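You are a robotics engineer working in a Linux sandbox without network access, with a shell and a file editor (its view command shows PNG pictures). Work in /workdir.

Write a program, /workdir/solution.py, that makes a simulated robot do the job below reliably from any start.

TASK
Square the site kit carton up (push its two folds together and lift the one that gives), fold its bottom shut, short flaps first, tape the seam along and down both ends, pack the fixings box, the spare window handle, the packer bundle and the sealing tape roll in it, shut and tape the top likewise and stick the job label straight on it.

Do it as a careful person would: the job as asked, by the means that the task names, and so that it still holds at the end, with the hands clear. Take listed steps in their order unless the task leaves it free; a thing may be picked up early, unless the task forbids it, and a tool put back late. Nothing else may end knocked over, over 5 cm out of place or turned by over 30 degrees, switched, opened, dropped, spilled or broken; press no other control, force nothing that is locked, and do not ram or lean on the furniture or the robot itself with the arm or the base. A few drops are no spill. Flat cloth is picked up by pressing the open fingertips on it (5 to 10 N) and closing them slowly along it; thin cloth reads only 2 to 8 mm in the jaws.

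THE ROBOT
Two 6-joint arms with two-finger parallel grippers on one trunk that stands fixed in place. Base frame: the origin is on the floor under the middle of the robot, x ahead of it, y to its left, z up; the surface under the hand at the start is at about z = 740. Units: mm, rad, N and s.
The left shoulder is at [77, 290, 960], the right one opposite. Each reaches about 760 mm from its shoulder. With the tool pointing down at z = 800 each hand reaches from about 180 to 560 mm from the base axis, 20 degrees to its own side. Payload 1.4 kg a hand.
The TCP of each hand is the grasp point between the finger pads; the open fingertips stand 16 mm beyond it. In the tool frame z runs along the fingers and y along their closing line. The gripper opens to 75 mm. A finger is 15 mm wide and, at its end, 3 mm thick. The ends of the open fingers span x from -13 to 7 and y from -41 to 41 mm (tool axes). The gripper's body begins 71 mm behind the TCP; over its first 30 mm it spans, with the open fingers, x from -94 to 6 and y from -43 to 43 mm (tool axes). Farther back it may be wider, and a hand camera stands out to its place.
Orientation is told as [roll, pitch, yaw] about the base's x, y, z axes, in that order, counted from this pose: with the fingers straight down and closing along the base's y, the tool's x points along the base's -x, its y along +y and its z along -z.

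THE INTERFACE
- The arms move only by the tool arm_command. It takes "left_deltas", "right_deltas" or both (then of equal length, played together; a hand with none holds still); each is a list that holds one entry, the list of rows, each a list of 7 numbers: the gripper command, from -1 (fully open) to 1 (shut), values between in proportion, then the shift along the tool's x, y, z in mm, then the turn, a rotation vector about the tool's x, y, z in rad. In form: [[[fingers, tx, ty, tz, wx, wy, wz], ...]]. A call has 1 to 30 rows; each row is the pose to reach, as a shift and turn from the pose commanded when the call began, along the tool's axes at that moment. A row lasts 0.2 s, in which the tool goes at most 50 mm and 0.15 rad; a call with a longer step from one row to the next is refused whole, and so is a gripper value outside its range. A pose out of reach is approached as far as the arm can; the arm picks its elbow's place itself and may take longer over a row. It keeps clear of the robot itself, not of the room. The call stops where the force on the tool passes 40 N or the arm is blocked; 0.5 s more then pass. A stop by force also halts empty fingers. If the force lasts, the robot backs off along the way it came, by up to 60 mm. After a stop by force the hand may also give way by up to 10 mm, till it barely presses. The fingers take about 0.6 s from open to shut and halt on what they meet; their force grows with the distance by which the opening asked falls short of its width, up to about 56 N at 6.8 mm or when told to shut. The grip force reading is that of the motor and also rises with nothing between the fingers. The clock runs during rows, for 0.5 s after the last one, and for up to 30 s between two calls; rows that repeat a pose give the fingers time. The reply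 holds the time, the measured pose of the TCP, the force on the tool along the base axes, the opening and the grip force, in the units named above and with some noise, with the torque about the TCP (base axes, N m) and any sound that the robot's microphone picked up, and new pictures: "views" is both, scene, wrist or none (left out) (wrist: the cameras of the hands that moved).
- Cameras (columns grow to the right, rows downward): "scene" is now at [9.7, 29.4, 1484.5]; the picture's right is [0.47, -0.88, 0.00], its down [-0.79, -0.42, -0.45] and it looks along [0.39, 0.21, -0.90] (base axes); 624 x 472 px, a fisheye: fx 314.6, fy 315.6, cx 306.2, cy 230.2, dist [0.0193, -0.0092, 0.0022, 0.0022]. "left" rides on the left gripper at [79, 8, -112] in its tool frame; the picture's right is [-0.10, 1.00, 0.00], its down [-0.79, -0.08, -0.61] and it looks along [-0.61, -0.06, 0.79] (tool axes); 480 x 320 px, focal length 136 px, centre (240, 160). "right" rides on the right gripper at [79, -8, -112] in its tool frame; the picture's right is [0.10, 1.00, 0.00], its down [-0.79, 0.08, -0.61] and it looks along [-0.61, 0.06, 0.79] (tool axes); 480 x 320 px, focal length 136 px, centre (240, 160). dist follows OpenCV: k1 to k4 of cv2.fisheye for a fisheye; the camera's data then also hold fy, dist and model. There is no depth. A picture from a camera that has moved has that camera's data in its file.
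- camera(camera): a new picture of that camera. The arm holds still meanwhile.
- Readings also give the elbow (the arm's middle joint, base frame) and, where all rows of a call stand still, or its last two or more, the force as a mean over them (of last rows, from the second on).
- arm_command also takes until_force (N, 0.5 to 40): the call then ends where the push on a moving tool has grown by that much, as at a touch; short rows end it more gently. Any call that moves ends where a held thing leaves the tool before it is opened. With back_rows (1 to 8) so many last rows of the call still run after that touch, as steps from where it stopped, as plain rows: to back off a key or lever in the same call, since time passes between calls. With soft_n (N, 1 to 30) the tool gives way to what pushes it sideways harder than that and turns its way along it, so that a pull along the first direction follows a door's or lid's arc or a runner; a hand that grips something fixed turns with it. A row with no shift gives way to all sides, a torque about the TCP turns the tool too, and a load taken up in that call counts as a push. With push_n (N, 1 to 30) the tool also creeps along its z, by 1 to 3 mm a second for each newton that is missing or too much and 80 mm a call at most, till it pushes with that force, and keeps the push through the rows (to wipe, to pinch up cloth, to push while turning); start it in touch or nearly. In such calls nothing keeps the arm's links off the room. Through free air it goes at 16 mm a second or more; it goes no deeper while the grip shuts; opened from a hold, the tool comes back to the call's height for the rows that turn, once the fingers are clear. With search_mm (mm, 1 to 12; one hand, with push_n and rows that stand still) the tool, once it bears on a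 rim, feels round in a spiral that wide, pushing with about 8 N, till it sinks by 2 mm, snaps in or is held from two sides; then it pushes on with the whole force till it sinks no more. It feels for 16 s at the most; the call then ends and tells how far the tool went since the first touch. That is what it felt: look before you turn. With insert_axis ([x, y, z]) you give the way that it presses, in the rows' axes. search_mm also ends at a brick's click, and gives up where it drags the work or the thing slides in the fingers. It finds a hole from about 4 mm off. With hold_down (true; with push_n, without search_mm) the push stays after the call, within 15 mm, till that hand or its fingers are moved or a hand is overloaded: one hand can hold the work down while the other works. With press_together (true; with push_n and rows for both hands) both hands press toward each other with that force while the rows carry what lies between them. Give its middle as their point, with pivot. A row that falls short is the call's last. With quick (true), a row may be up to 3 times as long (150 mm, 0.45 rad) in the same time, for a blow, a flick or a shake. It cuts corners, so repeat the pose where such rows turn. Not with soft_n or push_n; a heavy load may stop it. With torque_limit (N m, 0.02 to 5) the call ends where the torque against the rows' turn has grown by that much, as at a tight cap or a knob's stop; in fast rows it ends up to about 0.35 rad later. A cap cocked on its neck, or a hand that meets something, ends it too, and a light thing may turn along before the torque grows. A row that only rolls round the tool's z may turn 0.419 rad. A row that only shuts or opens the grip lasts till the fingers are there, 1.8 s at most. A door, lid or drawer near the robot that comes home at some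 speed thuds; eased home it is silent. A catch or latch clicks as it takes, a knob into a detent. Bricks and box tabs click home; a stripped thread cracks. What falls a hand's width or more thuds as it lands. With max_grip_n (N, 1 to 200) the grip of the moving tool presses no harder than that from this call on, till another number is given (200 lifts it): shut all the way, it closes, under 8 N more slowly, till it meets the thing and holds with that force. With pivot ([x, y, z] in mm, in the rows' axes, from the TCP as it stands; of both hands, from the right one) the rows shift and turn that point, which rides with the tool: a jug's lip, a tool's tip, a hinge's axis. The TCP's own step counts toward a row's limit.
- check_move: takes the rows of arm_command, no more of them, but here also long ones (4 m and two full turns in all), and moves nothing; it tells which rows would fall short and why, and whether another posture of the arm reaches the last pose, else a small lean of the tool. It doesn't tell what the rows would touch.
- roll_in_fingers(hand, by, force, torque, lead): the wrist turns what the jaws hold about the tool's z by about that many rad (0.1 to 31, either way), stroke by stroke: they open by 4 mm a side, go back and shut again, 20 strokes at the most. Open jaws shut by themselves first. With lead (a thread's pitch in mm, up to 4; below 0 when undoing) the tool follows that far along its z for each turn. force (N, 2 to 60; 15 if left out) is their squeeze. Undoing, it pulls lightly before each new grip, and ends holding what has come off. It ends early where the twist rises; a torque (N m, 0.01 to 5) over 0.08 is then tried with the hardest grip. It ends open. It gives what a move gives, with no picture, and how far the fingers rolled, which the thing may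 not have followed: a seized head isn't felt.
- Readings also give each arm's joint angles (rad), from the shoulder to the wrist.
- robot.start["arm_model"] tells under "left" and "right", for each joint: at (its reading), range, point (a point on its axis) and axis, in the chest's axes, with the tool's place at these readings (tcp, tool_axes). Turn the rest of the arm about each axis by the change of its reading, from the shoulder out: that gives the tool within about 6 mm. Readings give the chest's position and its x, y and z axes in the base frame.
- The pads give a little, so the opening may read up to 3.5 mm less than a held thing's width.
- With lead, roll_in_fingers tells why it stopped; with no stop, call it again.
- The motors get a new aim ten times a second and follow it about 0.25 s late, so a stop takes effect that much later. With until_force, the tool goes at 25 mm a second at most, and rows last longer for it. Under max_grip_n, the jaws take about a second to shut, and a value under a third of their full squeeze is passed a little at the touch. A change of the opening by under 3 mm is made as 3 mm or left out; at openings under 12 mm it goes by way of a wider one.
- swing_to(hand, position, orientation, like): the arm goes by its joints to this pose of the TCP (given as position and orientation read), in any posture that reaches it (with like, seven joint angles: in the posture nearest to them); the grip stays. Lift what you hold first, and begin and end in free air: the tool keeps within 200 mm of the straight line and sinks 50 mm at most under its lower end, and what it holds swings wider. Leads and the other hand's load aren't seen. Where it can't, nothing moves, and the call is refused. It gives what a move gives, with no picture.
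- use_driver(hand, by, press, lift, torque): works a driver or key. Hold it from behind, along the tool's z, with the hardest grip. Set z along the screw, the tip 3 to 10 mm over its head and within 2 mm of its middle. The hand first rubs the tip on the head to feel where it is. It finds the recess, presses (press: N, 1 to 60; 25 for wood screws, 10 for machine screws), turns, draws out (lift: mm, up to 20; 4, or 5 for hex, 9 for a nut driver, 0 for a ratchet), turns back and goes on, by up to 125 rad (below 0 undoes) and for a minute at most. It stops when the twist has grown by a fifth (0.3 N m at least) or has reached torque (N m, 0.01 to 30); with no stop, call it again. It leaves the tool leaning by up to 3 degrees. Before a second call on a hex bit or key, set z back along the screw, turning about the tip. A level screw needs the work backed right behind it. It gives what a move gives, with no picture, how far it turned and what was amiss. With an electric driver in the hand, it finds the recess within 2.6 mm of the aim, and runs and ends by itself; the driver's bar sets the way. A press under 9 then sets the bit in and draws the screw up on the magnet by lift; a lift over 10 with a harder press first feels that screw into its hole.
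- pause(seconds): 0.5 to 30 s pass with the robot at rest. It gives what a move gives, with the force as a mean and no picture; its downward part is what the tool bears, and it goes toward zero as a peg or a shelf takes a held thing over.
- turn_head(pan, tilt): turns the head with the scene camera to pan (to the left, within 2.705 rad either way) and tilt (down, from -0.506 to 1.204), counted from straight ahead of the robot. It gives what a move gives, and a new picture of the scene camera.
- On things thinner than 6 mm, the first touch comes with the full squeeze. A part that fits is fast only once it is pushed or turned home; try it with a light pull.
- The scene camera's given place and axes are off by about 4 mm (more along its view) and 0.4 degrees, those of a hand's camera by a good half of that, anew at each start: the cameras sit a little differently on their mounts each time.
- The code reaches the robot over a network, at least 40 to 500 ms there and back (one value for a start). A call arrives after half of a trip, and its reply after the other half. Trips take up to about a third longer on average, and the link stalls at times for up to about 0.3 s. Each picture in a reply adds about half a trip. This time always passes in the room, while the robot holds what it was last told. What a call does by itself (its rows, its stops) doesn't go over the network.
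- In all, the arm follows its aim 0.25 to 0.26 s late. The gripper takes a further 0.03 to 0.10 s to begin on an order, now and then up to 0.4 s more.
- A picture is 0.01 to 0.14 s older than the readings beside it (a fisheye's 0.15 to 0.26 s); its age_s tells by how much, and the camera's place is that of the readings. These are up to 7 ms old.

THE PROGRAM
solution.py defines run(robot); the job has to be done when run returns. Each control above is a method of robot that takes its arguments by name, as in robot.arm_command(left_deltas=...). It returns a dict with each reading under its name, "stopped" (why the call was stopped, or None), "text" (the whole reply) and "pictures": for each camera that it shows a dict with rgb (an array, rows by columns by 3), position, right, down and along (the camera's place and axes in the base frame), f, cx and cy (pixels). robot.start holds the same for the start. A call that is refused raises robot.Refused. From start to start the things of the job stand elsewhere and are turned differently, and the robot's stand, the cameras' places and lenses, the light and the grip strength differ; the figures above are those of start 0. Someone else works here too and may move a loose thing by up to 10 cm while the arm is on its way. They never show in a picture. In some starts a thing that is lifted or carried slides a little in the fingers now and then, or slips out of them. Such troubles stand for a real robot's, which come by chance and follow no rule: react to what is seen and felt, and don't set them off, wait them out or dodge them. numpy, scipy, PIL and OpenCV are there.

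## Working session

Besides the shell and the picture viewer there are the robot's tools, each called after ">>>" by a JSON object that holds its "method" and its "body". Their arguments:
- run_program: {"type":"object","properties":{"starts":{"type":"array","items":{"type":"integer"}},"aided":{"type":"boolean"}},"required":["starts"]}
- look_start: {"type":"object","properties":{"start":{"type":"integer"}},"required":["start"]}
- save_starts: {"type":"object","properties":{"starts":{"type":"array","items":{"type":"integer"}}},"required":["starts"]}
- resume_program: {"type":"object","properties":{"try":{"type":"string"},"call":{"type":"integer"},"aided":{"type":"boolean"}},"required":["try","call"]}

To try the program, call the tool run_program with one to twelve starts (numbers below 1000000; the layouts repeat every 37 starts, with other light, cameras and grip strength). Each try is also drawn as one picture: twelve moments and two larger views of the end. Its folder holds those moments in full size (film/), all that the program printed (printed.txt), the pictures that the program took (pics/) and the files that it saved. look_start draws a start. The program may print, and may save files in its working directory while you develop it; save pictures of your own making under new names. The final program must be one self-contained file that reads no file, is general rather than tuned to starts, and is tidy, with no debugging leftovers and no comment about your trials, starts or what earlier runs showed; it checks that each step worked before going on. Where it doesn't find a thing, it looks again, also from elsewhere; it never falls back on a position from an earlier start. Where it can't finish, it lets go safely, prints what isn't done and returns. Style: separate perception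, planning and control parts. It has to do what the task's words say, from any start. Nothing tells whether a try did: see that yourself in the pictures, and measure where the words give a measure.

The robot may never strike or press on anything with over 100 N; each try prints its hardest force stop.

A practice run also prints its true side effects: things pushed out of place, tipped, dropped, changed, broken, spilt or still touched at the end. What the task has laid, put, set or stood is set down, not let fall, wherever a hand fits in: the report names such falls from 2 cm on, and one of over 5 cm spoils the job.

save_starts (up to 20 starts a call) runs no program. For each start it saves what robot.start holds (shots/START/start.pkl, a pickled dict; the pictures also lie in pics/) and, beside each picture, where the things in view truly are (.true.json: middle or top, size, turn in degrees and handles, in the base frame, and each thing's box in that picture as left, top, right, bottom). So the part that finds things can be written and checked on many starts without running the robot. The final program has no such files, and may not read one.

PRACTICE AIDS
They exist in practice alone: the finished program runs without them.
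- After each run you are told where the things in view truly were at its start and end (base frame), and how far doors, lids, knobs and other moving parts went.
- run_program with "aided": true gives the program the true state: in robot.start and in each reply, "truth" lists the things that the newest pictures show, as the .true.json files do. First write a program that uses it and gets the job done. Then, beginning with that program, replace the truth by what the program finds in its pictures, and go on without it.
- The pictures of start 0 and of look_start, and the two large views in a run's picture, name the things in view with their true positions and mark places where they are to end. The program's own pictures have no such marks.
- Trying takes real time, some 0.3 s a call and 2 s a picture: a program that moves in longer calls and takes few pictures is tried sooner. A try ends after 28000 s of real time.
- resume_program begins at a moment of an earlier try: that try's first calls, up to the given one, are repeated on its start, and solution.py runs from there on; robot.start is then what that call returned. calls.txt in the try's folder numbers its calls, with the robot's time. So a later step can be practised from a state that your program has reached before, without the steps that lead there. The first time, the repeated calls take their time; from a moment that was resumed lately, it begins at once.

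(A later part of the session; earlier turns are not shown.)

```bash
cd /workdir; cat prog/50_plan.py
```

```text
# --------------------------------------------------------------------------------------
# Planning: free ways, places and grasps
# --------------------------------------------------------------------------------------

def boxes_of(things):
    return [box for thing in things for box in thing.boxes()]


def bench_top(leeway=0.0):
    return [block(BASE, (190, -1200, TABLE - 200), (1200, 1200, TABLE - leeway))]


def clearance(hand, q, on_tool, boxes, other_arm=None):
    balls = arm_balls(hand, q, on_tool)
    gaps = [gap_to_boxes(balls, boxes), gap_to_body(hand, balls)]
    if other_arm is not None:
        gaps.append(gap_between_balls(balls, other_arm))
    return min(gaps)


def route(hand, start, goal, on_tool, boxes, other_arm, margin=30.0):
    """Joint angles to pass through on a free way from start to goal, or None."""
    def room(q):
        return clearance(hand, q, on_tool, boxes, other_arm)

    ends = [(q, room(q) - 3) for q in (start, goal)]

    def free(a, b):
        count = int(np.abs(b - a).max() / 0.05) + 2
        for t in sorted(np.linspace(0, 1, count), key=lambda t: abs(t - 0.5)):
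            q = a + (b - a) * t
            if room(q) < min(margin, *(gap + 40 * np.abs(q - end).max() for end, gap in ends)):
                return False
        return True

    def drawn_back(q, up, back):
        p, R = forward(hand, q)
        return np.clip(inverse(hand, Pose(p + up * UP - back * R[:, 2], R)), *(LIMITS + (0.05, -0.05)).T)

    if free(start, goal):
        return [goal]
    trees = [[[end]] for end in (start, goal)]
    for tree, end in zip(trees, (start, goal)):
        for up, back in ((50, 0), (0, 50), (120, 0), (60, 80), (200, 40)):
            if free(end, drawn_back(end, up, back)):
                tree.append([end, drawn_back(end, up, back)])
    for out, home in itertools.product(*trees):
        if free(out[-1], home[-1]):
            return out[1:] + home[::-1]
    chance = np.random.default_rng(0)
    for n in range(500):
        grown, other = trees[n % 2], trees[1 - n % 2]
        q = start + (goal - start) * chance.random() + chance.normal(size=6) * (0.25 + n / 800)
        way = min(grown, key=lambda way: np.linalg.norm(way[-1] - q))
        if joint_margin(q) > 0.05 and free(way[-1], q):
            grown.append(way + [q])
            for back in sorted(other, key=lambda way: np.linalg.norm(way[-1] - q))[:3]:
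                if free(q, back[-1]):
                    out, home = (grown[-1], back) if n % 2 == 0 else (back, grown[-1])
                    return out[1:] + home[::-1]
    return None


def viewpoints(hand):
    """Poses above the bench, in postures like those of the work, for calibrating a hand."""
    s = SIDE[hand]
    return [Pose(np.array([x, y * s, z]), about_z(yaw * s) @ about_y(-pitch) @ about_x(-lean * s)
                 @ TOOL_DOWN @ about_z(roll * s))
            for x, y, z, yaw, pitch, lean, roll in ((370, 330, 930, -70, 0, 0, 0),
                                                    (330, 150, 940, -10, -10, 0, 0),
                                                    (420, 60, 930, 10, 10, 45, -15),
                                                    (500, 130, 920, -20, 40, 0, -80),
                                                    (470, 200, 920, -10, 35, 0, 85))]


SHUT_HAND = hand_balls(0.0)


def merit(paths, boxes=(), on_tool=SHUT_HAND, room=25.0):
    """1 or more if the hands can follow their paths with ease, 0 or less if they can't."""
    postures, ease = [], math.inf
    for hand, path in paths.items():
        for aim in path:
            postures.append((hand, inverse(hand, aim.pose)))
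            ease = min(ease, joint_margin(postures[-1][1]) / 0.15)
            if ease <= 0:
                return ease
    return min(ease, *(clearance(hand, q, on_tool, boxes) / room for hand, q in postures))


def choose(options, merits, enough=1.0):
    """The first option whose merits are all enough, else the one whose worst merit is best."""
    best = Choice(0.0, None)
    for option in options:
        worst = math.inf
        for value in merits(option):
            worst = min(worst, value)
            if worst <= best.merit:
                break
        if worst > best.merit:
            best = Choice(worst, option)
        if best.merit >= enough:
            break
    return best


def first_good(choices, enough):
    return choose(choices, lambda choice: [choice.merit], enough).option or Choice(0.0, None)


def arms_apart(left, right):
    return min(gap_between_balls(*(arm_balls(hand, inverse(hand, aim.pose), SHUT_HAND)
                                   for hand, aim in zip(SIDE, aims))) for aims in zip(left, right))


def joined(*parts):
    return {hand: [aim for paths in parts for aim in paths.get(hand, ())] for hand in SIDE}


def carried(thing, grasp):
    """The balls of a thing as they ride on a tool that holds it."""
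    return carried_by(seen_from(grasp, BASE), thing.moved(Spot(0, 0, 0)).balls() - (0, 0, TABLE, 0))


def squaring_paths(flat):
    def aim(hand, angle):
        return opening_up(hand, flat.frame, FLAT_FOLDS[hand] - 15 * SIDE[hand] * X * (angle == 0), angle)
    return both(aim, (0, 30, 60, 100, 120, 143))


def hold_path(hand, hold):
    return ([swinging(hand, hold, share) for share in (0.7, 0, 0.5, 1)]
            + [beside(hand, hold), beside(hand, hold, True)])


def fit_hold(hold, boxes):
    """The hold with the pitch that suits each hand best."""
    def merits(hand):
        return lambda pitch: [merit({hand: hold_path(hand, hold._replace(pitches={hand: pitch}))},
                                    boxes, room=15)]

    pitches = {}
    for hand in SIDE:
        tried = (45, 30, 60, 15, 75) if hold.sweep else (65, 50, 80, 35, 95, 20, 110)
        pitches[hand] = choose(tried, merits(hand))
        if pitches[hand].option is None:
            return Choice(0.0, None)
    return Choice(min(choice.merit for choice in pitches.values()),
                  hold._replace(pitches={hand: choice.option for hand, choice in pitches.items()}))


def fit_flap_hold(carton, spot, boxes):
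    def merits(hold):
        aims = [by_the_flap(hold, share) for share in (0, 1, 0.2, 0.35, 0.5, 0.7)]
        yield 2 * merit({"left": aims + [by_the_flap(hold, 0, 55), by_the_flap(hold, 1, 60)]}, boxes)

    return choose((FlapHold(carton, spot, turn, slant) for slant in (0, 8, 16, 24, 30)
                   for turn in (30, 15, 42, 0, 52)), merits)


def short_flap_paths(carton):
    return both(lambda hand, angle: on_short_flap(hand, carton, angle, gap=20 * (angle == 0)), (0, 70, OVERBEND))


def long_flap_paths(carton):
    return joined(both(lambda hand, angle: on_long_flap(hand, carton, angle, gap=25 * (angle < 30)), (20, 50, 90)),
                  {"left": [astride_seam(carton, 70), astride_seam(carton), beside_seam(carton)]})


def taping_paths(carton):
    end, top = TO_END + ROLLER_RADIUS, CARD + ROLLER_RADIUS
    return {"right": [with_roller(carton, (x, 0, z), slope) for x, z, slope in (
        (end + 25, top + 15, 85), (end + 25, top - 60, 88), (78, top, 84), (0, top, 60),
        (-55, top, 43), (-end - 20, top, 43), (-end, top - 60, 43), (-end, top - 60, 62))]}


def label_paths(pinch, feeder):
    frame = label_frame(feeder)
    return {pinch.hand: [pinching(pinch, frame, *LABEL_PEEL[0], back=50)]
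            + [pinching(pinch, frame, *way) for way in LABEL_PEEL[::3]]}


def laying_paths(pinch, carton):
    return {pinch.hand: [pinching(pinch, pinch.target, *LABEL_LAY[0]),
                         pinching(pinch, pinch.target, *LABEL_LAY[-1]),
                         pinching(pinch, pinch.target, *LABEL_LAY[-1], back=55)],
            OTHER[pinch.hand]: [on_label(OTHER[pinch.hand], carton, point(pinch.target, 35, 0, 0), 40)]}


Transfer = namedtuple("Transfer", "hand thing grasp target")
Drag = namedtuple("Drag", "presses thing spot")
Shift = namedtuple("Shift", "hold landed")
HOVER = 60.0
ACROSS, ASLANT = Spot(410, -20, -90), Spot(400, -20, -60)  # for the first flaps, and on the way there
OVER_FLAPS = TABLE + TO_SHUT_FACE + TO_FLAP_EDGES + 20


def grip_paths(hand, frame, grasp, height):
    pose = compose(frame, grasp)
    return {hand: [Aim(pose), Aim(raised(pose, height))]}


def packing_merits(carton):
    for kind in (ROLL, HANDLE, BUNDLE):
        hand, walls = hand_balls(GRIPS[kind].width + 6), open_walls(carton)
        yield choose(itertools.product(grasps(kind), berths(carton, kind)), lambda way: [
            merit(grip_paths("left", way[1], way[0], OVER_FLAPS - way[1].p[2]), walls, hand, 7)]).merit


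def finger_room(thing):
    grip = GRIPS[thing.kind]
    middle, half = np.array([grip.xs[0], grip.y, 0.0]), np.array([30, grip.width / 2 + 28, 1])
    return block(thing.frame, middle - half, middle + half)


def alike(thing):
    """The thing, turned in each way that it looks the same."""
    step = {ROUND: 20, EITHER_END: 180}.get(thing.kind.yaws, 360)
    return [thing.moved(thing.spot._replace(yaw=thing.spot.yaw + turn)) for turn in range(0, 360, step)]


class Planner:
    """Chooses places, holds and grasps among the things as they were last seen."""

    def __init__(self, bench, things):
        self.bench, self.things = bench, things
        self.front, self.left = bench.spot.x - BENCH_DEPTH / 2, bench.spot.y + BENCH_WIDTH / 2

    def obstacles(self, *but):
        return boxes_of(thing for name, thing in self.things.items() if name not in but)

    def around(self, *but):
        return self.obstacles(*but) + bench_top(8)

    def grid(self, xs, ys, yaws, first):
        spots = [Spot(*spot) for spot in itertools.product(xs, ys, yaws)]
        return sorted(spots, key=lambda spot: apart(spot, first) + 2 * abs(spot.yaw - first.yaw))

    def standing_room(self, thing, room=30.0, inside=95.0):
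        """Merit of a place: well within the bench's edge and clear of the other things."""
        own = thing.boxes()
        gaps = [gap_on_bench(a, b) for a in own for b in self.obstacles(thing.kind.name)
                if apart(a.centre, b.centre) < math.hypot(*a.half[:2]) + math.hypot(*b.half[:2]) + 2 * room]
        if thing.kind in CONTENTS:
            footing = 1 - overhang(self.bench, np.vstack([corners(box) for box in own])).max() / 10
        else:
            footing = ramp(-overhang(self.bench, np.mean([box.centre for box in own], axis=0)), 40, inside)
        return min(footing, min(gaps, default=2 * room) / room)

    def transfer(self, thing, targets, options, walls=None, hands=tuple(SIDE)):
        """How to take a thing, with one of some grasps, to one of some frames."""
        around = self.around(thing.kind.name)
        there = walls + self.around(thing.kind.name, "carton") if walls else around
        width = GRIPS[thing.kind].width
        wide, narrow = hand_balls(min(width + 20, WIDE_OPEN)), hand_balls(width + 6)
        best = Choice(0.0, None)
        for grasp, hand in itertools.product(options, hands):
            pick = choose(alike(thing), lambda turned: [
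                merit(grip_paths(hand, turned.frame, grasp, HOVER), around, wide, 8)])
            if pick.merit > best.merit:
                place = choose(targets, lambda target: [merit(grip_paths(
                    hand, target, grasp, OVER_FLAPS - target.p[2] if walls else 45), there, narrow, 7)])
                if min(pick.merit, place.merit) > best.merit:
                    best = Choice(min(pick.merit, place.merit),
                                  Transfer(hand, pick.option, grasp, place.option))
            if best.merit >= 0.85:
                break
        return best

    def parking(self, thing, spots, suits=lambda parked: True, count=60):
        """A transfer to one of the first few spots that are free and that suit."""
        def free(parked):
            return (self.standing_room(parked, 14) >= 1 and all(
                gap_on_bench(finger_room(a), box) > 0 for other in others
                for a, b in ((parked, other), (other, parked)) if a.kind in GRIPS for box in b.boxes()))

        others = [other for other in self.things.values() if other.kind is not thing.kind]
        frames = (parked.frame for parked in map(thing.moved, spots) if free(parked) and suits(parked))
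        return self.transfer(thing, list(itertools.islice(frames, count)), grasps(thing.kind, True))

    def facing_left_arm(self, xs, ys):
        return [Spot(x, y, bearing((x, y, 0) - shoulder("left")) / 2) for y in ys for x in xs]

    def store(self, thing):
        """Spots to the left of where the carton is worked on, the outermost first."""
        return [spot for spot in self.facing_left_arm(range(int(self.front) + 30, 590, 15),
                                                      range(min(int(self.left) - 20, 400), 160, -12))
                if not self.in_the_way(thing.moved(spot), 8)]

    def in_the_way(self, thing, margin=0.0):
        nearest = min(solid.points[:, 1].min() for solid in thing.solids())
        return nearest < np.clip(self.left - 175, 135, 215) + margin

    def clearing(self):
        """The next transfer or drag that makes room for the work, or None if there is none."""
        def away(thing):
            return apart(thing.spot, shoulder("left"))

        def ways():
            for thing in strays:
                yield self.parking(thing, self.store(thing))
            for thing in (thing for thing in strays if away(thing) > 500):
                spots = self.facing_left_arm(range(int(self.front) + 30, 480, 20), range(140, -41, -20))
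                yield self.parking(thing, spots, count=150)
                for aside in (40, 20, 0, -20, 60, -40):
                    yield self.drag(thing, Spot(thing.spot.x - 110, thing.spot.y + aside, thing.spot.yaw))

        strays = sorted((thing for thing in self.things.values() if thing.kind in CONTENTS
                         and (self.in_the_way(thing) or away(thing) > 570)), key=away)
        return first_good(ways(), 0.5).option

    def into_carton(self, thing):
        carton = self.things["carton"]
        return self.transfer(thing, berths(carton, thing.kind), grasps(thing.kind), open_walls(carton), ("left",))

    def packing(self, kind):
        """The transfer of a thing into the carton, or else to where it can be taken better."""
        thing = self.things[kind.name]
        best = self.into_carton(thing)
        if best.merit < 0.35:
            spots = self.facing_left_arm(range(int(self.front) + 30, 500, 30),
                                         range(min(int(self.left) - 25, 400), 120, -30))
            nearer = self.parking(thing, spots, lambda parked: self.into_carton(parked).merit > best.merit + 0.2, 4)
            best = nearer if nearer.option else best
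        return best.option_or("no way is found to pack the " + kind.name)

    def to_hand(self, gun):
        return merit(grip_paths("right", gun.frame, TAPING_GRASP, HOVER), self.around(GUN.name), hand_balls(47), 10)

    def gun_to_hand(self, home):
        """A transfer that lays the gun so that it can be taken for taping."""
        spots = [Spot(x, y, bearing((x, y, 0) - shoulder("right")) + turn)
                 for x in range(int(self.front) + 50, 520, 25) for y in range(-700, -359, 25)
                 for turn in (75, 90, 105)]
        spots.sort(key=lambda spot: apart(spot, home) + spot.y)
        return self.parking(self.things[GUN.name], spots, lambda gun: self.to_hand(gun) >= 1.3, 25)

    def gun_home(self, home):
        """A transfer to the gun's own place, or as little short of it as the arm's reach demands."""
        gun, out = self.things[GUN.name], bearing(pose_of(home).p - shoulder("right"))
        turn = np.clip(wrap(out - home.yaw), -1, 1)
        spots = [Spot(*(pose_of(home).p - short * heading(out))[:2], home.yaw + 0.6 * short * turn)
                 for short in (0, 10, 20)]
        return self.transfer(gun, [pose_of(spot) for spot in spots], grasps(GUN, True), hands=("right",))

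    def spot_for(self, thing, merits, spots):
        """Where the thing is now if that will do, else the first of the spots that suits well,
        even if the thing lands a little off it."""
        def robust(spot):
            yield from merits(thing.moved(spot))
            for off in ((7, 7, 3), (7, -7, -3), (-7, 0, 0)):
                yield from (value / 0.6 for value in merits(thing.moved(Spot(*np.add(spot, off)))))

        here = choose([thing], merits).merit
        if here >= 0.6:
            return thing.spot
        best = choose(spots, robust)
        if here > 0 and (best.merit < 1.6 * here or near(best.option, thing.spot, 14, 5)):
            return thing.spot
        return best.option_or("no place suits the " + thing.kind.name)

    def carton_spots(self, yaws, first):
        xs = [x for x in range(360, 520, 15) if x >= self.front + 55][:6]
        return self.grid(xs, range(-160, 161, 20), yaws, first)

    def squaring_spot(self, flat):
        boxes = self.obstacles("carton")

        def merits(there):
            ends = np.array([point(there.frame, *FLAT_FOLDS[hand] - 25 * SIDE[hand] * X) for hand in SIDE])
            yield -overhang(self.bench, ends).max() / 10
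            yield merit(squaring_paths(there), boxes, room=15)
            yield self.standing_room(there._replace(angles=(125.0,)), 10)
            yield fit_flap_hold(there._replace(angles=(90.0,)), ASLANT, boxes).merit
            if there is not flat:
                yield self.drag(flat, there.spot).merit

        xs = [x for x in range(380, 520, 20) if x >= self.front + 55][:5]
        yaws = [flat.spot.yaw + wrap(yaw - flat.spot.yaw) for yaw in (-70, -80, -90, -100)]
        return self.spot_for(flat, merits, self.grid(xs, range(-200, 1, 25), yaws, flat.spot))

    def drag(self, thing, spot):
        """Which hands press where, and how pitched, to slide a thing to a spot."""
        def path(press):
            return [pressing_on(press, way[k], up) for k, up in ((0, 40), (0, 0), (2, 0), (4, 0), (4, 40))]

        def pressing(places):
            found = [choose((Press(hand, place, pitch, roll * SIDE[hand]) for pitch in (10, 22, 34, 45, 55, 62)
                             for roll in (1, -1)), lambda press: [merit({hand: path(press)}, boxes, room=12)])
                     for hand, place in places.items()]
            worst = min(choice.merit for choice in found)
            if worst > 0 and len(found) == 2:
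                worst = min(worst, arms_apart(*(path(choice.option) for choice in found)) / 20)
            return Choice(worst, Drag([choice.option for choice in found], thing, spot))

        boxes = self.obstacles(thing.kind.name)
        way = [between(thing.spot, spot, share) for share in np.linspace(0, 1, 5)]
        free = min(self.standing_room(thing.moved(step), 10) for step in way[1:])
        if free < min(self.standing_room(thing, 10), 0.5) - 0.1:
            return Choice(0.0, None)
        return first_good(map(pressing, press_places(thing, spot)), 1.0)

    def shift(self, hold_to, landings, merits=lambda landed: ()):
        """The best of some ways for the carton to land, with the hold that takes it there."""
        def all_merits(landed):
            yield self.standing_room(landed)
            yield fit_hold(hold_to(landed.spot), boxes).merit
            yield from merits(landed)

        boxes = self.around("carton")
        best = choose(landings, all_merits)
        return best._replace(option=best.option and Shift(
            fit_hold(hold_to(best.option.spot), boxes).option, best.option))

    def stand_up(self, lying):
        """Stands the carton where its first flaps can be folded, or else on the way there."""
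        def landing(wanted, merits):
            def all_merits(landed):
                yield from merits(landed)
                yield self.by_flap(lying, landed).merit

            spots = self.carton_spots((wanted.yaw, wanted.yaw + 10), wanted)[:120]
            return choose((Thing(UPSIDE_DOWN, spot, OPEN) for spot in spots), all_merits)

        ways = (ACROSS, self.short_flap_merits), (ASLANT, lambda landed: [self.standing_room(landed)])
        best = first_good(itertools.starmap(landing, ways), 0.8)
        return self.by_flap(lying, best.option_or("no place is found to stand the carton"))

    def by_flap(self, carton, landed):
        best = fit_flap_hold(carton, landed.spot, self.obstacles("carton"))
        return best._replace(option=best.option and Shift(best.option, landed))

    def carry(self, carton, spot):
        """The first of one or two shifts that take the standing carton to a spot."""
        def straight(start):
            return self.shift(functools.partial(carrying, start, by_ends=False), [start.moved(spot)])

        if carton.kind is UPSIDE_DOWN and max(carton.angles[2:]) < 15:
            best = self.by_flap(carton, carton.moved(spot))
            if best.merit >= 0.5:
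                return best
        best = straight(carton)
        halfway = between(carton.spot, spot, 0.5)
        by_ends = carton.spot.yaw < -50
        if best.merit < 0.5:
            stops = self.carton_spots((-38, -46, -54) if by_ends else (halfway.yaw,), halfway)[:120]
            best = max(best, self.shift(functools.partial(carrying, carton, by_ends=by_ends),
                                        map(carton.moved, stops), lambda stop: [straight(stop).merit]),
                       key=lambda choice: choice.merit)
        return best

    def short_flap_merits(self, carton):
        yield self.standing_room(carton, inside=68.0)
        yield merit(short_flap_paths(carton), self.around("carton"))

    def crease(self, carton, side):
        def merits(crease):
            ways = (0, 55), (0, 0), (CREASED, 0), (CREASE_REST, 55)
            yield merit({crease.hand: [creasing(crease, carton, *way) for way in ways]}, self.around("carton"))

        hands = ("right", "left")[::side]
        return choose((Crease(hand, side, turn) for turn in (20, 35, 50) for hand in hands), merits)

    def folding_spot(self, carton):
        def merits(there):
            yield from self.short_flap_merits(there)
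            if there is not carton:
                yield self.by_flap(carton, there).merit

        if carton.kind is UPRIGHT:
            return self.taping_spot(carton)
        return self.spot_for(carton, merits, self.carton_spots((-80, -90, -98), ACROSS))

    def taping_spot(self, carton):
        gun = np.vstack([carried(Thing(GUN, carton.spot), TAPING_GRASP), hand_balls(GRIPS[GUN].width)])

        def merits(carton):
            yield self.standing_room(carton)
            if carton.kind is UPRIGHT:
                yield merit(short_flap_paths(carton), self.around("carton"))
            yield merit(long_flap_paths(carton), self.around("carton"))
            yield from (self.crease(carton, side).merit for side in uncreased(carton))
            yield merit(taping_paths(carton), self.around("carton", GUN.name), gun)

        return self.spot_for(carton, merits, self.carton_spots((-14, -19, -24, -30), carton.spot))

    def packing_spot(self, carton):
        def merits(carton):
            yield self.standing_room(carton)
            yield from packing_merits(carton)

        return self.spot_for(carton, merits, self.carton_spots((-20,), carton.spot))

    def tipping_spot(self, carton):
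        def merits(there):
            yield self.standing_room(there)
            yield fit_hold(tipping_on_end(there, there.spot), self.around("carton")).merit

        return self.spot_for(carton, merits, self.carton_spots((-12, 0), carton.spot))

    def tip_on_end(self, carton):
        spot = self.tipping_spot(carton)
        if spot != carton.spot:
            return self.carry(carton, spot)
        spots = self.carton_spots((-12, 0), Spot(420, carton.spot.y / 2, -12))[:90]
        return self.shift(functools.partial(tipping_on_end, carton), (Thing(ON_END, spot) for spot in spots),
                          lambda on_end: [fit_hold(tipping_upright(on_end, on_end.spot), self.around("carton")).merit])

    def tip_upright(self, carton):
        spots = self.carton_spots((-20, -10, 0), Spot(400, carton.spot.y, -20))[:90]
        return self.shift(functools.partial(tipping_upright, carton),
                          (Thing(UPRIGHT, spot, OPEN) for spot in spots))

    def labelling(self, carton):
        feeder, fixed = self.things[FEEDER.name], self.around("carton")
        around = boxes_of([carton, self.things[LEAFLET.name]]) + bench_top(8)

        def merits(pinch):
            yield merit(laying_paths(pinch, carton), fixed, room=15)
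            yield merit(label_paths(pinch, feeder), around, hand_balls(30), 15)

        return choose((Pinch(hand, turn, roll, target)
                       for turn in (0, -15, 15, -30, 30, -45, 45, -60, 60) for hand in SIDE
                       for roll in (1, -1) for target in label_places(carton)), merits)

    def labelling_spot(self, carton):
        def merits(carton):
            yield self.standing_room(carton, 15)
            yield self.labelling(carton).merit

        return self.spot_for(carton, merits, self.carton_spots((-25, 0), carton.spot)[::3])
```

```bash
cd /workdir; cat prog/70_job.py
```

```text
# --------------------------------------------------------------------------------------
# The job
# --------------------------------------------------------------------------------------

Held = namedtuple("Held", "thing grasp")  # the thing as it lay before it was picked up


class Workshop:
    """Keeps track of the things, and handles them: it looks, plans, moves and checks."""

    def __init__(self, robot):
        self.arms = Arms(robot)
        self.eyes = Eyes(robot, self.arms)
        self.skills = Skills(self.arms)
        self.bench = None
        self.things = {}  # what lies or stands on the bench, by name
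        self.held = {}  # by hand
        self.maybe = []  # what else the carton may have become
        self.lost = []  # things that have left the hand and are yet to be found

    @property
    def plan(self):
        return Planner(self.bench, self.things)

    def others(self, *names):
        return [thing for name, thing in self.things.items() if name not in names]

    def boxes(self, *names):
        return boxes_of(self.others(*names)) + bench_top()

    def seek(self, expected, picture, anywhere=False):
        """Finds a thing: as it should be, near there, folded otherwise, anywhere on the bench, and
        with the head turned. Each way that it has to go on, it asks less of the fit."""
        def tries():
            if not anywhere:
                yield 0.78, find(picture, expected, others, self.bench, 0)
                yield 0.64, find(picture, expected, others, self.bench, 130, kind in GRIPS)
                yield 0.6, find(picture, refolded(expected[0]), others, self.bench, 130)
            for pan, enough in ((None, 0.6), (0.3, 0.5), (-0.6, 0.5)):
                yield enough, find(self.eyes.head(pan) if pan else picture, middle, others, self.bench, 660, True)

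        kind, best = expected[0].kind, Choice(0.0, None)
        others = self.others(kind.name)
        middle = [thing.moved(thing.spot._replace(x=self.bench.spot.x - 80, y=self.bench.spot.y))
                  for thing in expected]
        for enough, found in tries():
            best = max(best, found, key=lambda choice: choice.merit)
            if best.merit >= enough - 0.1 * (kind in GRIPS):
                break
        return best.option_or(f"the {kind.name} is not seen")

    def survey(self):
        for hand in SIDE:
            self.arms.swing(hand, resting(hand))
        self.bench = self.eyes.bench()
        picture = self.eyes.head()
        back = Thing(LEAFLET, self.bench.spot._replace(x=self.bench.spot.x + BENCH_DEPTH / 3))
        self.things[LEAFLET.name] = search(picture, back, [], self.bench, 250, LEAFLET.yaws)[0]
        for kind in (LYING, GUN, FEEDER, *CONTENTS):
            unplaced = Thing(kind, self.bench.spot, (2.0,) if kind is LYING else ())
            self.things[kind.name] = self.seek([unplaced], picture, anywhere=True)
        if slots_favour(picture, self.things["carton"]) < 0:
            self.things["carton"] = turned_round(self.things["carton"])

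    def calibrate(self):
        for hand in SIDE:
            sightings = []
            for pose in viewpoints(hand):
                self.arms.travel(hand, pose, self.boxes())
                sightings.append(self.eyes.sighting(hand))
            self.arms.rest(self.boxes())
            calibration, fit = fit_hand(hand, sightings, [self.bench, *self.others()])
            note('cal',hand,fit.support,fit.points,fit.values[:6]*1000,fit.values[6:9])
            expect(fit.support > 0.4, f"the {hand} hand's pictures do not agree with the head's")
            self.arms.calibration[hand] = calibration

    def look(self, name="carton"):
        """Finds one thing for sure and the others as far as they show, with the arms out of sight."""
        self.arms.rest(self.boxes())
        picture = self.eyes.head()
        self.things["carton"] = self.seek([self.things["carton"], *self.maybe], picture)
        self.maybe = []
        while self.lost:
            thing = self.lost[-1]
            self.things[thing.kind.name] = self.seek([thing], picture)
            self.lost.pop()
        for thing in self.others("carton", LEAFLET.name):
            others = self.others(thing.kind.name)
            found, fit = refine([picture], thing, others)
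            if thing.kind.name == name:
                found = self.seek([thing], picture)
            elif fit.points < 30 or fit.support < 0.6:
                found = fit.points >= 30 and find(picture, [thing], others, self.bench, 130, True).option
            self.things[thing.kind.name] = found or thing
        note('look',[(n[:4],np.array(t.spot).round().tolist()) for n,t in self.things.items()])
        return self.things[name]

    def confirm(self, thing, hand=None):
        """The thing as it is seen now that the hands are near; it must not have been moved."""
        for camera in (hand, None) if hand else (None,):
            picture = self.eyes.wrist(camera) if camera else self.eyes.head()
            found, fit = refine([picture], thing, self.others(thing.kind.name))
            note('confirm',thing.kind.name,camera,np.array(found.spot)-thing.spot,np.array(found.angles),fit.support,fit.points)
            if fits(fit) and apart(found.spot, thing.spot) < 18:
                return found
        expect(fit.points < 20, f"the {thing.kind.name} has been moved")
        return thing

    def approach(self, aims, opening=0.0):
        self.arms.fingers(**dict.fromkeys(aims, opening))
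        for hand, aim in aims.items():
            self.arms.travel(hand, aim.pose, self.boxes())

    def pick(self, hand, thing, grasp):
        self.approach({hand: Aim(raised(compose(thing.frame, grasp), HOVER))},
                      min(GRIPS[thing.kind].width + 24, WIDE_OPEN))
        thing = self.confirm(thing, hand)
        self.skills.grip(hand, thing, grasp)
        self.held[hand] = Held(self.things.pop(thing.kind.name).moved(thing.spot), grasp)
        self.skills.lift(hand, HOVER)
        expect(self.holds(hand), f"the {thing.kind.name} has slipped")

    def holds(self, hand):
        return self.arms.opening(hand) > GRIPS[self.held[hand].thing.kind].width - 7

    def put(self, hand, target):
        thing, grasp = self.held[hand]
        pose = compose(target, grasp)
        self.arms.travel(hand, raised(pose, 45), self.boxes())
        self.skills.set_down(hand, thing.kind, pose, 45)
        self.things[thing.kind.name] = thing.moved(spot_of(target))
        del self.held[hand]

    def move_thing(self, way):
        """Carries out a transfer or a drag."""
        if isinstance(way, Transfer):
            self.pick(way.hand, way.thing, way.grasp)
            self.put(way.hand, way.target)
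        else:
            self.approach({press.hand: pressing_on(press, way.thing.spot, 40) for press in way.presses})
            self.confirm(way.thing)
            self.skills.drag(way)
            self.things[way.thing.kind.name] = way.thing.moved(way.spot)

    def shift(self, choice):
        hold, landed = choice.option_or("no hold is found for the carton")
        note('shift',choice.merit,np.array(landed.spot),hold[-2:])
        carton = self.things["carton"]
        if isinstance(hold, FlapHold):
            self.approach({"left": by_the_flap(hold, 0, 55)}, 44.0)
        else:
            self.approach({hand: beside(hand, hold) for hand in SIDE})
        self.confirm(carton)
        self.things["carton"], self.maybe = landed, [carton]
        if isinstance(hold, FlapHold):
            self.skills.move_by_the_flap(hold)
        else:
            self.skills.shift(hold)

    def bring(self, spot_for):
        """Carries the standing carton until it is where a planner's method wants it."""
        for _ in range(5):
            carton = self.look()
            spot = spot_for(self.plan, carton)
            if spot == carton.spot:
                return carton
            self.shift(self.plan.carry(carton, spot))
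        raise Trouble("the carton does not get to its place")

    def withdraw(self):
        """Stops pushing, puts back what the hands hold, and takes them clear."""
        self.arms.relax()
        for hand in list(self.held):
            if not self.holds(hand):
                thing, grasp = self.held.pop(hand)
                self.arms.load[hand] = NOTHING
                self.lost.append(thing.moved(spot_of(compose(self.arms.pose(hand), seen_from(grasp, BASE)))))
        for hand in SIDE:
            if hand in self.held:
                self.put(hand, self.held[hand].thing.frame)
            elif 3 < self.arms.opening(hand) and self.arms.asked[hand] == 0:
                self.arms.fingers(**{hand: min(self.arms.opening(hand) + 15, WIDE_OPEN)})
        self.arms.rest(self.boxes())


class Job(Workshop):
    """The steps of the job. Each starts from what it sees, so that it can be tried again."""

    def __init__(self, robot):
        super().__init__(robot)
        self.gun_home = None
        self.packed = []

    def prepare(self):
        self.survey()
        self.calibrate()
        self.gun_home = self.gun_home or self.things[GUN.name].spot

    def make_room(self):
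        for _ in range(10):
            self.look()
            way = self.plan.clearing()
            if way is None:
                return
            self.move_thing(way)

    def square(self):
        for _ in range(6):
            lying = self.look()
            if lying.angles[0] > 86:
                return
            spot = self.plan.squaring_spot(lying) if lying.angles[0] < 12 else lying.spot
            if spot != lying.spot:
                self.move_thing(self.plan.drag(lying, spot).option_or("the flat carton can't be dragged"))
                continue
            self.approach({hand: before_fold(hand, lying) for hand in SIDE})
            lying = self.confirm(lying)
            self.things["carton"] = lying._replace(angles=(90.0,))
            self.skills.open_up(lying)
        raise Trouble("the carton does not stay square")

    def turn(self, to, ways):
        """Tips the carton over, by the planner's method for the way it stands, until it is of a kind."""
        for _ in range(3 * len(ways) + 1):
            carton = self.look()
            if carton.kind is to:
                return
            self.shift(ways[carton.kind](self.plan, carton))
        raise Trouble("the carton does not turn over")

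    def turn_bottom_up(self):
        self.turn(UPSIDE_DOWN, {LYING: Planner.stand_up})

    def turn_upright(self):
        self.turn(UPRIGHT, {UPSIDE_DOWN: Planner.tip_on_end, ON_END: Planner.tip_upright})

    def fold_short_flaps(self):
        carton = self.bring(Planner.folding_spot)
        self.approach({hand: on_short_flap(hand, carton, min(carton.angles[:2]), gap=22) for hand in SIDE})
        carton = self.confirm(carton)
        self.things["carton"] = carton._replace(angles=(85.0, 85.0, *carton.angles[2:]))
        self.maybe = [carton]
        angles = np.linspace(min(carton.angles[:2]), OVERBEND, 13)
        expect(self.skills.bend_flaps(on_short_flap, carton, angles, 30), "the short flaps do not go down")

    def crease(self, carton, side):
        def start():
            return carton.angles[2 if side > 0 else 3]

        crease = self.plan.crease(carton, side).option_or("a long flap is out of reach")
        self.approach({crease.hand: creasing(crease, carton, start(), 55)}, 44.0)
        carton = self.confirm(carton)
        rests = (CREASE_REST, carton.angles[3]) if side > 0 else (carton.angles[2], CREASE_REST)
        self.things["carton"] = carton._replace(angles=(*carton.angles[:2], *rests))
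        self.skills.crease(crease, carton, start())

    def fold_long_flaps(self):
        if min(self.look().angles[:2]) < 70:
            self.fold_short_flaps()
        carton = self.bring(Planner.taping_spot)
        for side in uncreased(carton):
            self.crease(carton, side)
            carton = self.look()
        start = min(carton.angles[2:])
        self.approach({hand: on_long_flap(hand, carton, start, gap=25) for hand in SIDE})
        carton = self.confirm(carton)
        if not self.skills.bend_flaps(on_long_flap, carton, np.linspace(start, 90, 7), 10):
            self.things["carton"] = carton._replace(angles=(60.0, 60.0, *carton.angles[2:]))
            raise Trouble("the long flaps do not go down")
        self.things["carton"] = carton._replace(angles=(88.0, 88.0, LONG_FLAP_REST, LONG_FLAP_REST))

    def lay_gun_to_hand(self):
        for _ in range(3):
            gun = self.look(GUN.name)
            if self.plan.to_hand(gun) > 0.5:
                return gun
            self.move_thing(self.plan.gun_to_hand(self.gun_home).option_or("the tape gun is out of reach"))
        raise Trouble("the tape gun can't be laid to hand")

    def tape(self):
        self.lay_gun_to_hand()
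        carton = self.bring(Planner.taping_spot)
        self.pick("right", self.things[GUN.name], TAPING_GRASP)
        self.approach({"left": astride_seam(carton, 70)}, WIDE_OPEN)
        carton = self.confirm(carton)
        expect(self.skills.hold_shut(carton, astride_seam) < 20, "the flaps do not stay down")
        taping = Taping(self.arms, carton)
        self.arms.travel("right", taping.aim(80, -140, 20, 85).pose, self.boxes())
        taping.find_carton()
        self.arms.heard = ""
        taping.up_the_far_end()
        self.skills.follow({"left": [astride_seam(carton, 0), astride_seam(carton, 35)]})
        self.arms.fingers(left=0.0)
        self.skills.follow({"left": [beside_seam(carton, 45)]}, 12)
        self.skills.hold_shut(carton, beside_seam)
        taping.along_the_seam()
        taping.down_the_near_end()
        unwound = "rip" in self.arms.heard
        expect(taping.cut() and unwound, "no tape has been laid")
        self.skills.follow({"left": [beside_seam(carton), beside_seam(carton, 50)]})
        self.things["carton"], self.maybe = carton._replace(angles=SHUT), [carton]
        self.arms.rest(self.boxes(), ["left"])
        self.put("right", self.held["right"].thing.frame)
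        expect(min(self.look().angles) > 75, "the tape does not hold the flaps")

    def pack(self, kind):
        for _ in range(4):
            carton = self.bring(Planner.packing_spot) if not self.packed else self.look()
            self.look(kind.name)
            way = self.plan.packing(kind)
            if way.target.p[2] == TABLE:
                self.move_thing(way)
                continue
            self.pick(way.hand, way.thing, way.grasp)
            height = OVER_FLAPS - way.target.p[2]
            self.arms.travel(way.hand, raised(compose(way.target, way.grasp), height), self.boxes())
            berth = compose(self.confirm(carton).frame, seen_from(carton.frame, way.target))
            self.skills.set_down(way.hand, kind, compose(berth, way.grasp), height)
            del self.held[way.hand]
            self.packed.append(kind)
            return
        raise Trouble(f"the {kind.name} can't be brought into reach")

    def put_gun_back(self):
        for _ in range(3):
            gun = self.look(GUN.name)
            if near(gun.spot, self.gun_home, 32, 18):
                return
            self.move_thing(self.plan.gun_home(self.gun_home).option_or("the tape gun's place is out of reach"))
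        raise Trouble("the tape gun is not back in its place")

    def label(self):
        carton = self.bring(Planner.labelling_spot)
        pinch = self.plan.labelling(carton).option_or("the label is out of reach")
        hand, other, feeder = pinch.hand, OTHER[pinch.hand], self.look(FEEDER.name)
        self.approach({hand: pinching(pinch, label_frame(feeder), *LABEL_PEEL[0], back=50)}, 32.0)
        frame = label_frame(self.confirm(feeder, hand))
        self.arms.settle(hand, pinching(pinch, frame, *LABEL_PEEL[0], back=35), 3)
        self.arms.settle(hand, pinching(pinch, frame, *LABEL_PEEL[0]), 3)
        self.arms.fingers(**{hand: 0.0})
        self.skills.follow({hand: [pinching(pinch, frame, *way) for way in LABEL_PEEL]}, 4)
        self.arms.travel(hand, pinching(pinch, pinch.target, *LABEL_LAY[0]).pose, self.boxes())
        target = compose(self.confirm(carton).frame, seen_from(carton.frame, pinch.target))
        for way in LABEL_LAY:
            self.arms.settle(hand, pinching(pinch, target, *way), 2, step=4)
        self.approach({other: on_label(other, carton, point(target, 35, 0, 0), 50)})
        self.skills.press_label(other, carton, point(target, 35, 0, 0))
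        self.arms.fingers(**{hand: 8.0})
        self.skills.follow({hand: [pinching(pinch, target, *LABEL_LAY[-1], back=55)]}, 3)
        self.arms.rest(self.boxes(), [hand])
        for x, last in itertools.pairwise((35, 5, -22, -46, 48)):
            self.skills.follow({other: [on_label(other, carton, point(target, x, 0, 0), 25)]})
            self.skills.press_label(other, carton, point(target, last, 0, 0))
        self.skills.follow({other: [on_label(other, carton, point(target, last, 0, 0), 50)]})
        self.look()

    def steps(self):
        shutting = (("fold the {} short flaps", self.fold_short_flaps),
                    ("fold the {} long flaps", self.fold_long_flaps), ("tape the {}", self.tape))
        return [("find the things", self.prepare),
                ("make room", self.make_room),
                ("square the carton up", self.square),
                ("turn its bottom up", self.turn_bottom_up),
                *((what.format("bottom"), step) for what, step in shutting),
                ("turn it upright", self.turn_upright),
                *(("pack the " + kind.name, functools.partial(self.pack, kind)) for kind in CONTENTS),
                *((what.format("top"), step) for what, step in shutting),
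                ("put the tape gun back", self.put_gun_back),
                ("stick the label on", self.label)]

    def attempt(self, step, tries=4):
        for left in reversed(range(tries)):
            try:
                return step()
            except Trouble as trouble:
                say('TROUBLE',trouble)
                if not left:
                    raise
                self.withdraw()
```

```bash
cd /workdir; cat prog/65_skills.py
```

```text
def expect(holds, complaint):
    if not holds:
        raise Trouble(complaint)


class Skills:
    """The motions that touch things. Each begins with the hands at its first aims, in free air."""

    def __init__(self, arms):
        self.arms = arms

    def miss(self, paths):
        """How far the worse hand is from the end of its path."""
        return max(np.linalg.norm(self.arms.reached(hand, path[-1]) - path[-1].point)
                   for hand, path in paths.items())

    def follow(self, paths, step=6.0, stay=0):
        self.arms.move(step, 0.06, stay, **paths)
        note('follow',{h:(self.arms.reached(h,p[-1])-p[-1].point).round().tolist() for h,p in paths.items()})
        return self.miss(paths)

    def grip(self, hand, thing, grasp):
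        arms, grip, pose = self.arms, GRIPS[thing.kind], compose(thing.frame, grasp)
        arms.settle(hand, Aim(raised(pose, 38)), 2, step=10)
        arms.settle(hand, Aim(pose), 3)
        arms.fingers(grip.force, **{hand: 0.0})
        note('grip',thing.kind.name,arms.opening(hand),arms.pose(hand).p-pose.p)
        expect(-6 < arms.opening(hand) - grip.width < 12, f"the {thing.kind.name} is not in the jaws")
        middle = seen_from(grasp, Pose(np.array([15.0 * (thing.kind is GUN), 0, 15]), np.eye(3))).p
        arms.load[hand] = Load(grip.weight, middle, carried(thing, grasp))

    def lift(self, hand, height):
        pose = self.arms.pose(hand)
        self.arms.move(6.0, stay=1, **{hand: [Aim(raised(pose, 15))]})
        self.arms.move(12.0, stay=1, **{hand: [Aim(raised(pose, height))]})

    def set_down(self, hand, kind, pose, height):
        """From a height above the pose; the thing's weight is handed over before the jaws open."""
        arms = self.arms
        arms.settle(hand, Aim(raised(pose, height)), 3)
        arms.settle(hand, Aim(raised(pose, 12)), 2, step=10)
        arms.load[hand] = arms.load[hand]._replace(weight=0.0)
        arms.settle(hand, Aim(pose, -1.0 * UP), 1, step=4)
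        note('set',kind.name,arms.opening(hand),arms.pose(hand).p-pose.p)
        arms.fingers(**{hand: arms.opening(hand) + (8 if height > HOVER else 18)})
        arms.load[hand] = NOTHING
        arms.move(10.0, **{hand: [Aim(raised(pose, height))]})

    def drag(self, drag):
        def paths(spots, up=0.0, down=0.0):
            return {press.hand: [pressing_on(press, spot, up, down) for spot in spots] for press in drag.presses}

        start, down = drag.thing.spot, 7.0 if drag.thing.kind is LYING else 4.0
        self.follow(paths([start], 6))
        self.follow(paths([start], 0, down), stay=1)
        self.follow(paths([between(start, drag.spot, share) for share in np.linspace(0, 1, 9)], 0, down), 8)
        for _ in range(2):
            for hand, (aim,) in paths([drag.spot]).items():
                self.arms.trim[hand] += np.clip(aim.point - self.arms.reached(hand, aim), -15, 15) * (1, 1, 0)
            self.follow(paths([drag.spot], 0, down), stay=1)
        self.arms.trim = {hand: np.zeros(3) for hand in SIDE}
        self.follow(paths([drag.spot], 0, down))
        self.follow(paths([drag.spot], 40), 10)

    def push_folds_together(self, frame):
        """Gives the places, in the flat carton's frame, where the fingertips meet its folds."""
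        def tips():
            return {hand: seen_from(frame, Pose(self.arms.tip(hand), frame.R)).p for hand in SIDE}

        def at(places, out, push, down):
            return {hand: [at_fold(hand, frame, places[hand] - SIDE[hand] * out * X, push, down)] for hand in SIDE}

        self.follow(at({hand: fold + 2 * UP for hand, fold in FLAT_FOLDS.items()}, 18, 0, 3), 8)
        self.follow(at({hand: FLAT_FOLDS[hand] + tip * UP for hand, tip in tips().items()}, -10, 3, 3), 4)
        met = tips()
        note('folds',met)
        expect(abs(met["right"][0] - met["left"][0] - LENGTH - WIDTH - 8) < 22, "the fingertips miss the folds")
        self.follow({hand: [opening_up(hand, frame, met[hand], 0)] for hand in SIDE}, 5)
        return tips()

    def open_up(self, lying):
        """Lifts the fold that gives, and takes it past square because the card springs back."""
        frame, angle = lying.frame, lying.angles[0]
        starts = self.push_folds_together(frame) if angle < 12 else FLAT_FOLDS
        for first, last in itertools.pairwise([0 if angle < 12 else angle, *(a for a in (60, 100, 143) if a > angle)]):
            self.follow(both(lambda hand, angle: opening_up(hand, frame, starts[hand], angle),
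                             np.linspace(first, last, 12)))
        self.arms.wait(8)
        back = [opening_up("right", frame, starts["right"], angle) for angle in (130, 110, 100)]
        self.follow({"right": back[:2] + [Aim(raised(back[2].pose, 55))]}, 10)

    def pinch_flap(self, hand, before, at):
        for aim in (before, at):
            self.arms.settle(hand, Aim(aim.pose), 3)
        self.arms.fingers(25.0, **{hand: 0.0})
        note('pinch',self.arms.opening(hand))
        expect(1 < self.arms.opening(hand) < 15, "the flap is not in the jaws")

    def crease(self, crease, carton, start):
        def path(angles, down):
            return {crease.hand: [creasing(crease, carton, angle, 0, down) for angle in angles]}

        self.pinch_flap(crease.hand, creasing(crease, carton, start, 50), creasing(crease, carton, start))
        self.follow(path([start], 6), 4, 1)
        self.follow(path(np.linspace(start, CREASED, 9), 6), 4, 5)
        self.follow(path(np.linspace(CREASED, CREASE_REST, 5), 4), 5)
        self.follow(path([CREASE_REST], 0), 5)
        self.arms.fingers(**{crease.hand: 40.0})
        self.follow({crease.hand: [creasing(crease, carton, CREASE_REST, 60)]}, 8)

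    def move_by_the_flap(self, hold):
        self.pinch_flap("left", by_the_flap(hold, 0, 50), by_the_flap(hold, 0))
        self.follow({"left": [by_the_flap(hold, share, 0, CARTON_WEIGHT * min(1, 5 * share, 10 - 10 * share))
                              for share in np.linspace(0, 1, 21)]}, 8, 2)
        self.arms.fingers(left=40.0)
        self.follow({"left": [by_the_flap(hold, 1, 60)]}, 8)

    def shift(self, hold):
        """Takes the carton between the fingertips and sets it down where the hold ends."""
        def spread():
            return np.linalg.norm(self.arms.tip("left") - self.arms.tip("right")) - 2 * hold.half

        self.follow(both(lambda hand, force: swinging(hand, hold, 0, force), (0, SQUEEZE)), 5, 1)
        for first, last in ((0, 0.3), (0.3, 0.7), (0.7, 1)):
            note('spread',spread())
            expect(abs(spread()) < 25, "the carton is not between the fingertips")
            self.follow(both(lambda hand, share: swinging(hand, hold, share, SQUEEZE),
                             np.linspace(first, last, 7)), 8, 2 * (last > 0.5))
        self.follow({hand: [swinging(hand, hold, 1), beside(hand, hold, True)] for hand in SIDE})

    def bend_flaps(self, on_flap, carton, angles, seconds):
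        """Takes a pair of flaps through some angles, each hand pushing as hard as its flap needs,
        and keeps them so while the creases set. Tells whether they went all the way."""
        def lag(hand, angle):
            aim, off = on_flap(hand, carton, angle), on_flap(hand, carton, angle, gap=1.0)
            return (aim.point - self.arms.reached(hand, aim)) @ (aim.point - off.point)

        pushes, back = dict.fromkeys(SIDE, 2.5), []
        for angle in angles:
            for _ in range(6):
                self.follow({hand: [on_flap(hand, carton, angle, pushes[hand])] for hand in SIDE}, 4, 1)
                note('bend',angle,np.array(list(pushes.values())),np.array([lag(h,angle) for h in SIDE]))
                for hand in SIDE:
                    pushes[hand] = np.clip(pushes[hand] + np.clip(lag(hand, angle) / 7, -1.5, 1.5), 1.5, 10)
                if max(lag(hand, angle) for hand in SIDE) < 5:
                    break
            back.insert(0, angle - 10)
            astray = self.miss(both(lambda hand, angle: on_flap(hand, carton, angle), [angle])) > 24
            if astray:
                break
        else:
            self.arms.wait(seconds)
        self.follow(both(lambda hand, angle: on_flap(hand, carton, angle, gap=18),
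                         [angle for angle in back if angle > 0.25 * back[0]] or [0]), 8)
        return not astray

    def hold_shut(self, carton, hold):
        self.follow({"left": [hold(carton, 20, 4), hold(carton, 0, 18)]}, stay=1)
        return self.arms.reached("left", hold(carton))[2] - hold(carton).point[2]

    def press_label(self, hand, carton, place):
        self.follow({hand: [on_label(hand, carton, place, 25)]}, 10, 1)
        self.follow({hand: [on_label(hand, carton, place, 0, 6)]}, stay=2)


class Taping:
    """Runs the gun's roller over a carton. Where its faces are is felt with the gun itself."""

    END, TOP = TO_END + ROLLER_RADIUS, CARD + ROLLER_RADIUS  # where the roller's middle runs
    PRESS = 7.0

    def __init__(self, arms, carton):
        self.arms, self.carton = arms, carton
        self.error = np.zeros(3)

    def aim(self, x, y, z, slope, force=NO_FORCE):
        return with_roller(self.carton, self.error + (x, y, self.TOP + z), slope, force)

    def go(self, x, z, slope, force=NO_FORCE, y=0.0, tries=1):
        aim = self.aim(x, y, z, slope, force)
        here = self.arms.settle("right", aim, tries, 2.0 if tries > 1 else 0.0)
        note('tape',np.array([x,y,z,slope]),force,'miss',rim(self.carton).R.T@(here-aim.point),'F',rim(self.carton).R.T@self.arms.felt('right',here),self.arms.reply.get('heard') or '')

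    def feel(self, x, z, slope, way, y=0.0, gap=20.0):
        """Finds the face that the roller should meet at a place, coming along a way."""
        start, R = np.array([x, y, z]) - gap * way, rim(self.carton).R
        self.go(start[0], start[2], slope, y=start[1], tries=3)
        met = self.arms.feel("right", self.aim(*start, slope), R @ way, gap + 25)
        error = (met - self.aim(x, y, z, slope).point) @ R @ way
        note('felt',way,error)
        self.error += error * way

    def lean(self, x, z, slope, way, forces):
        for force in forces:
            self.go(x, z, slope, force * way)

    def find_carton(self):
        side = -TO_SIDE - ROLLER[2]
        self.feel(80, -40, 85, Y, side, 25)
        self.error -= 2 * Y
        self.go(80, -40, 85, y=side - 20)
        self.go(80, 30, 85, y=side - 20)
        self.feel(85, 0, 85, -UP)
        self.go(85, 15, 85)
        self.go(self.END + 25, 15, 85)
        self.feel(self.END, -60, 88, -X, gap=25)

    def up_the_far_end(self):
        self.lean(self.END, -60, 88, -X, (2, 4.5, self.PRESS))
        for z in (-50, -40, -32, -25, -20):
            self.go(self.END, z, 88, -self.PRESS * X)
        self.lean(self.END, -20, 88, -X, (3, 0))
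        self.go(self.END + 4, 4, 86)
        self.go(self.END - 20, 4, 85, tries=4)
        self.lean(self.END - 20, 0, 85, -UP, (2, 4.5, self.PRESS))
        self.along_the_seam((32, 48))

    def along_the_seam(self, distances=(70, 95, 120, 145, 170, 195, 212, 223, 229)):
        for distance in distances:
            self.go(self.END - distance, 0, seam_slope(self.END - distance), -self.PRESS * UP)

    def down_the_near_end(self):
        x, slope = self.END - 229, seam_slope(-self.END)
        self.error[2] += self.arms.reached("right", self.aim(x, 0, 0, slope))[2] - self.aim(x, 0, 0, slope).point[2]
        self.lean(x, 0, slope, -UP, (3, 0))
        self.go(-self.END - 11, 2, slope)
        self.feel(-self.END, -20, slope, X)
        self.lean(-self.END, -21, slope, X, (1.5, 3, 5, self.PRESS))
        for z in (-30, -40, -50, -60):
            self.go(-self.END, z, slope, self.PRESS * X)

    def cut(self):
        """Tilts the blade into the tape."""
        self.arms.heard = ""
        for slope in range(48, 74, 5):
            self.go(-self.END, -60, slope, 5 * X)
            if "snap" in self.arms.heard:
                break
        self.lean(-self.END, -60, slope, X, (2, 0))
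        self.go(-self.END - 30, -50, 50)
        self.go(-self.END - 30, -50, 50, y=-70)
        return "snap" in self.arms.heard
```

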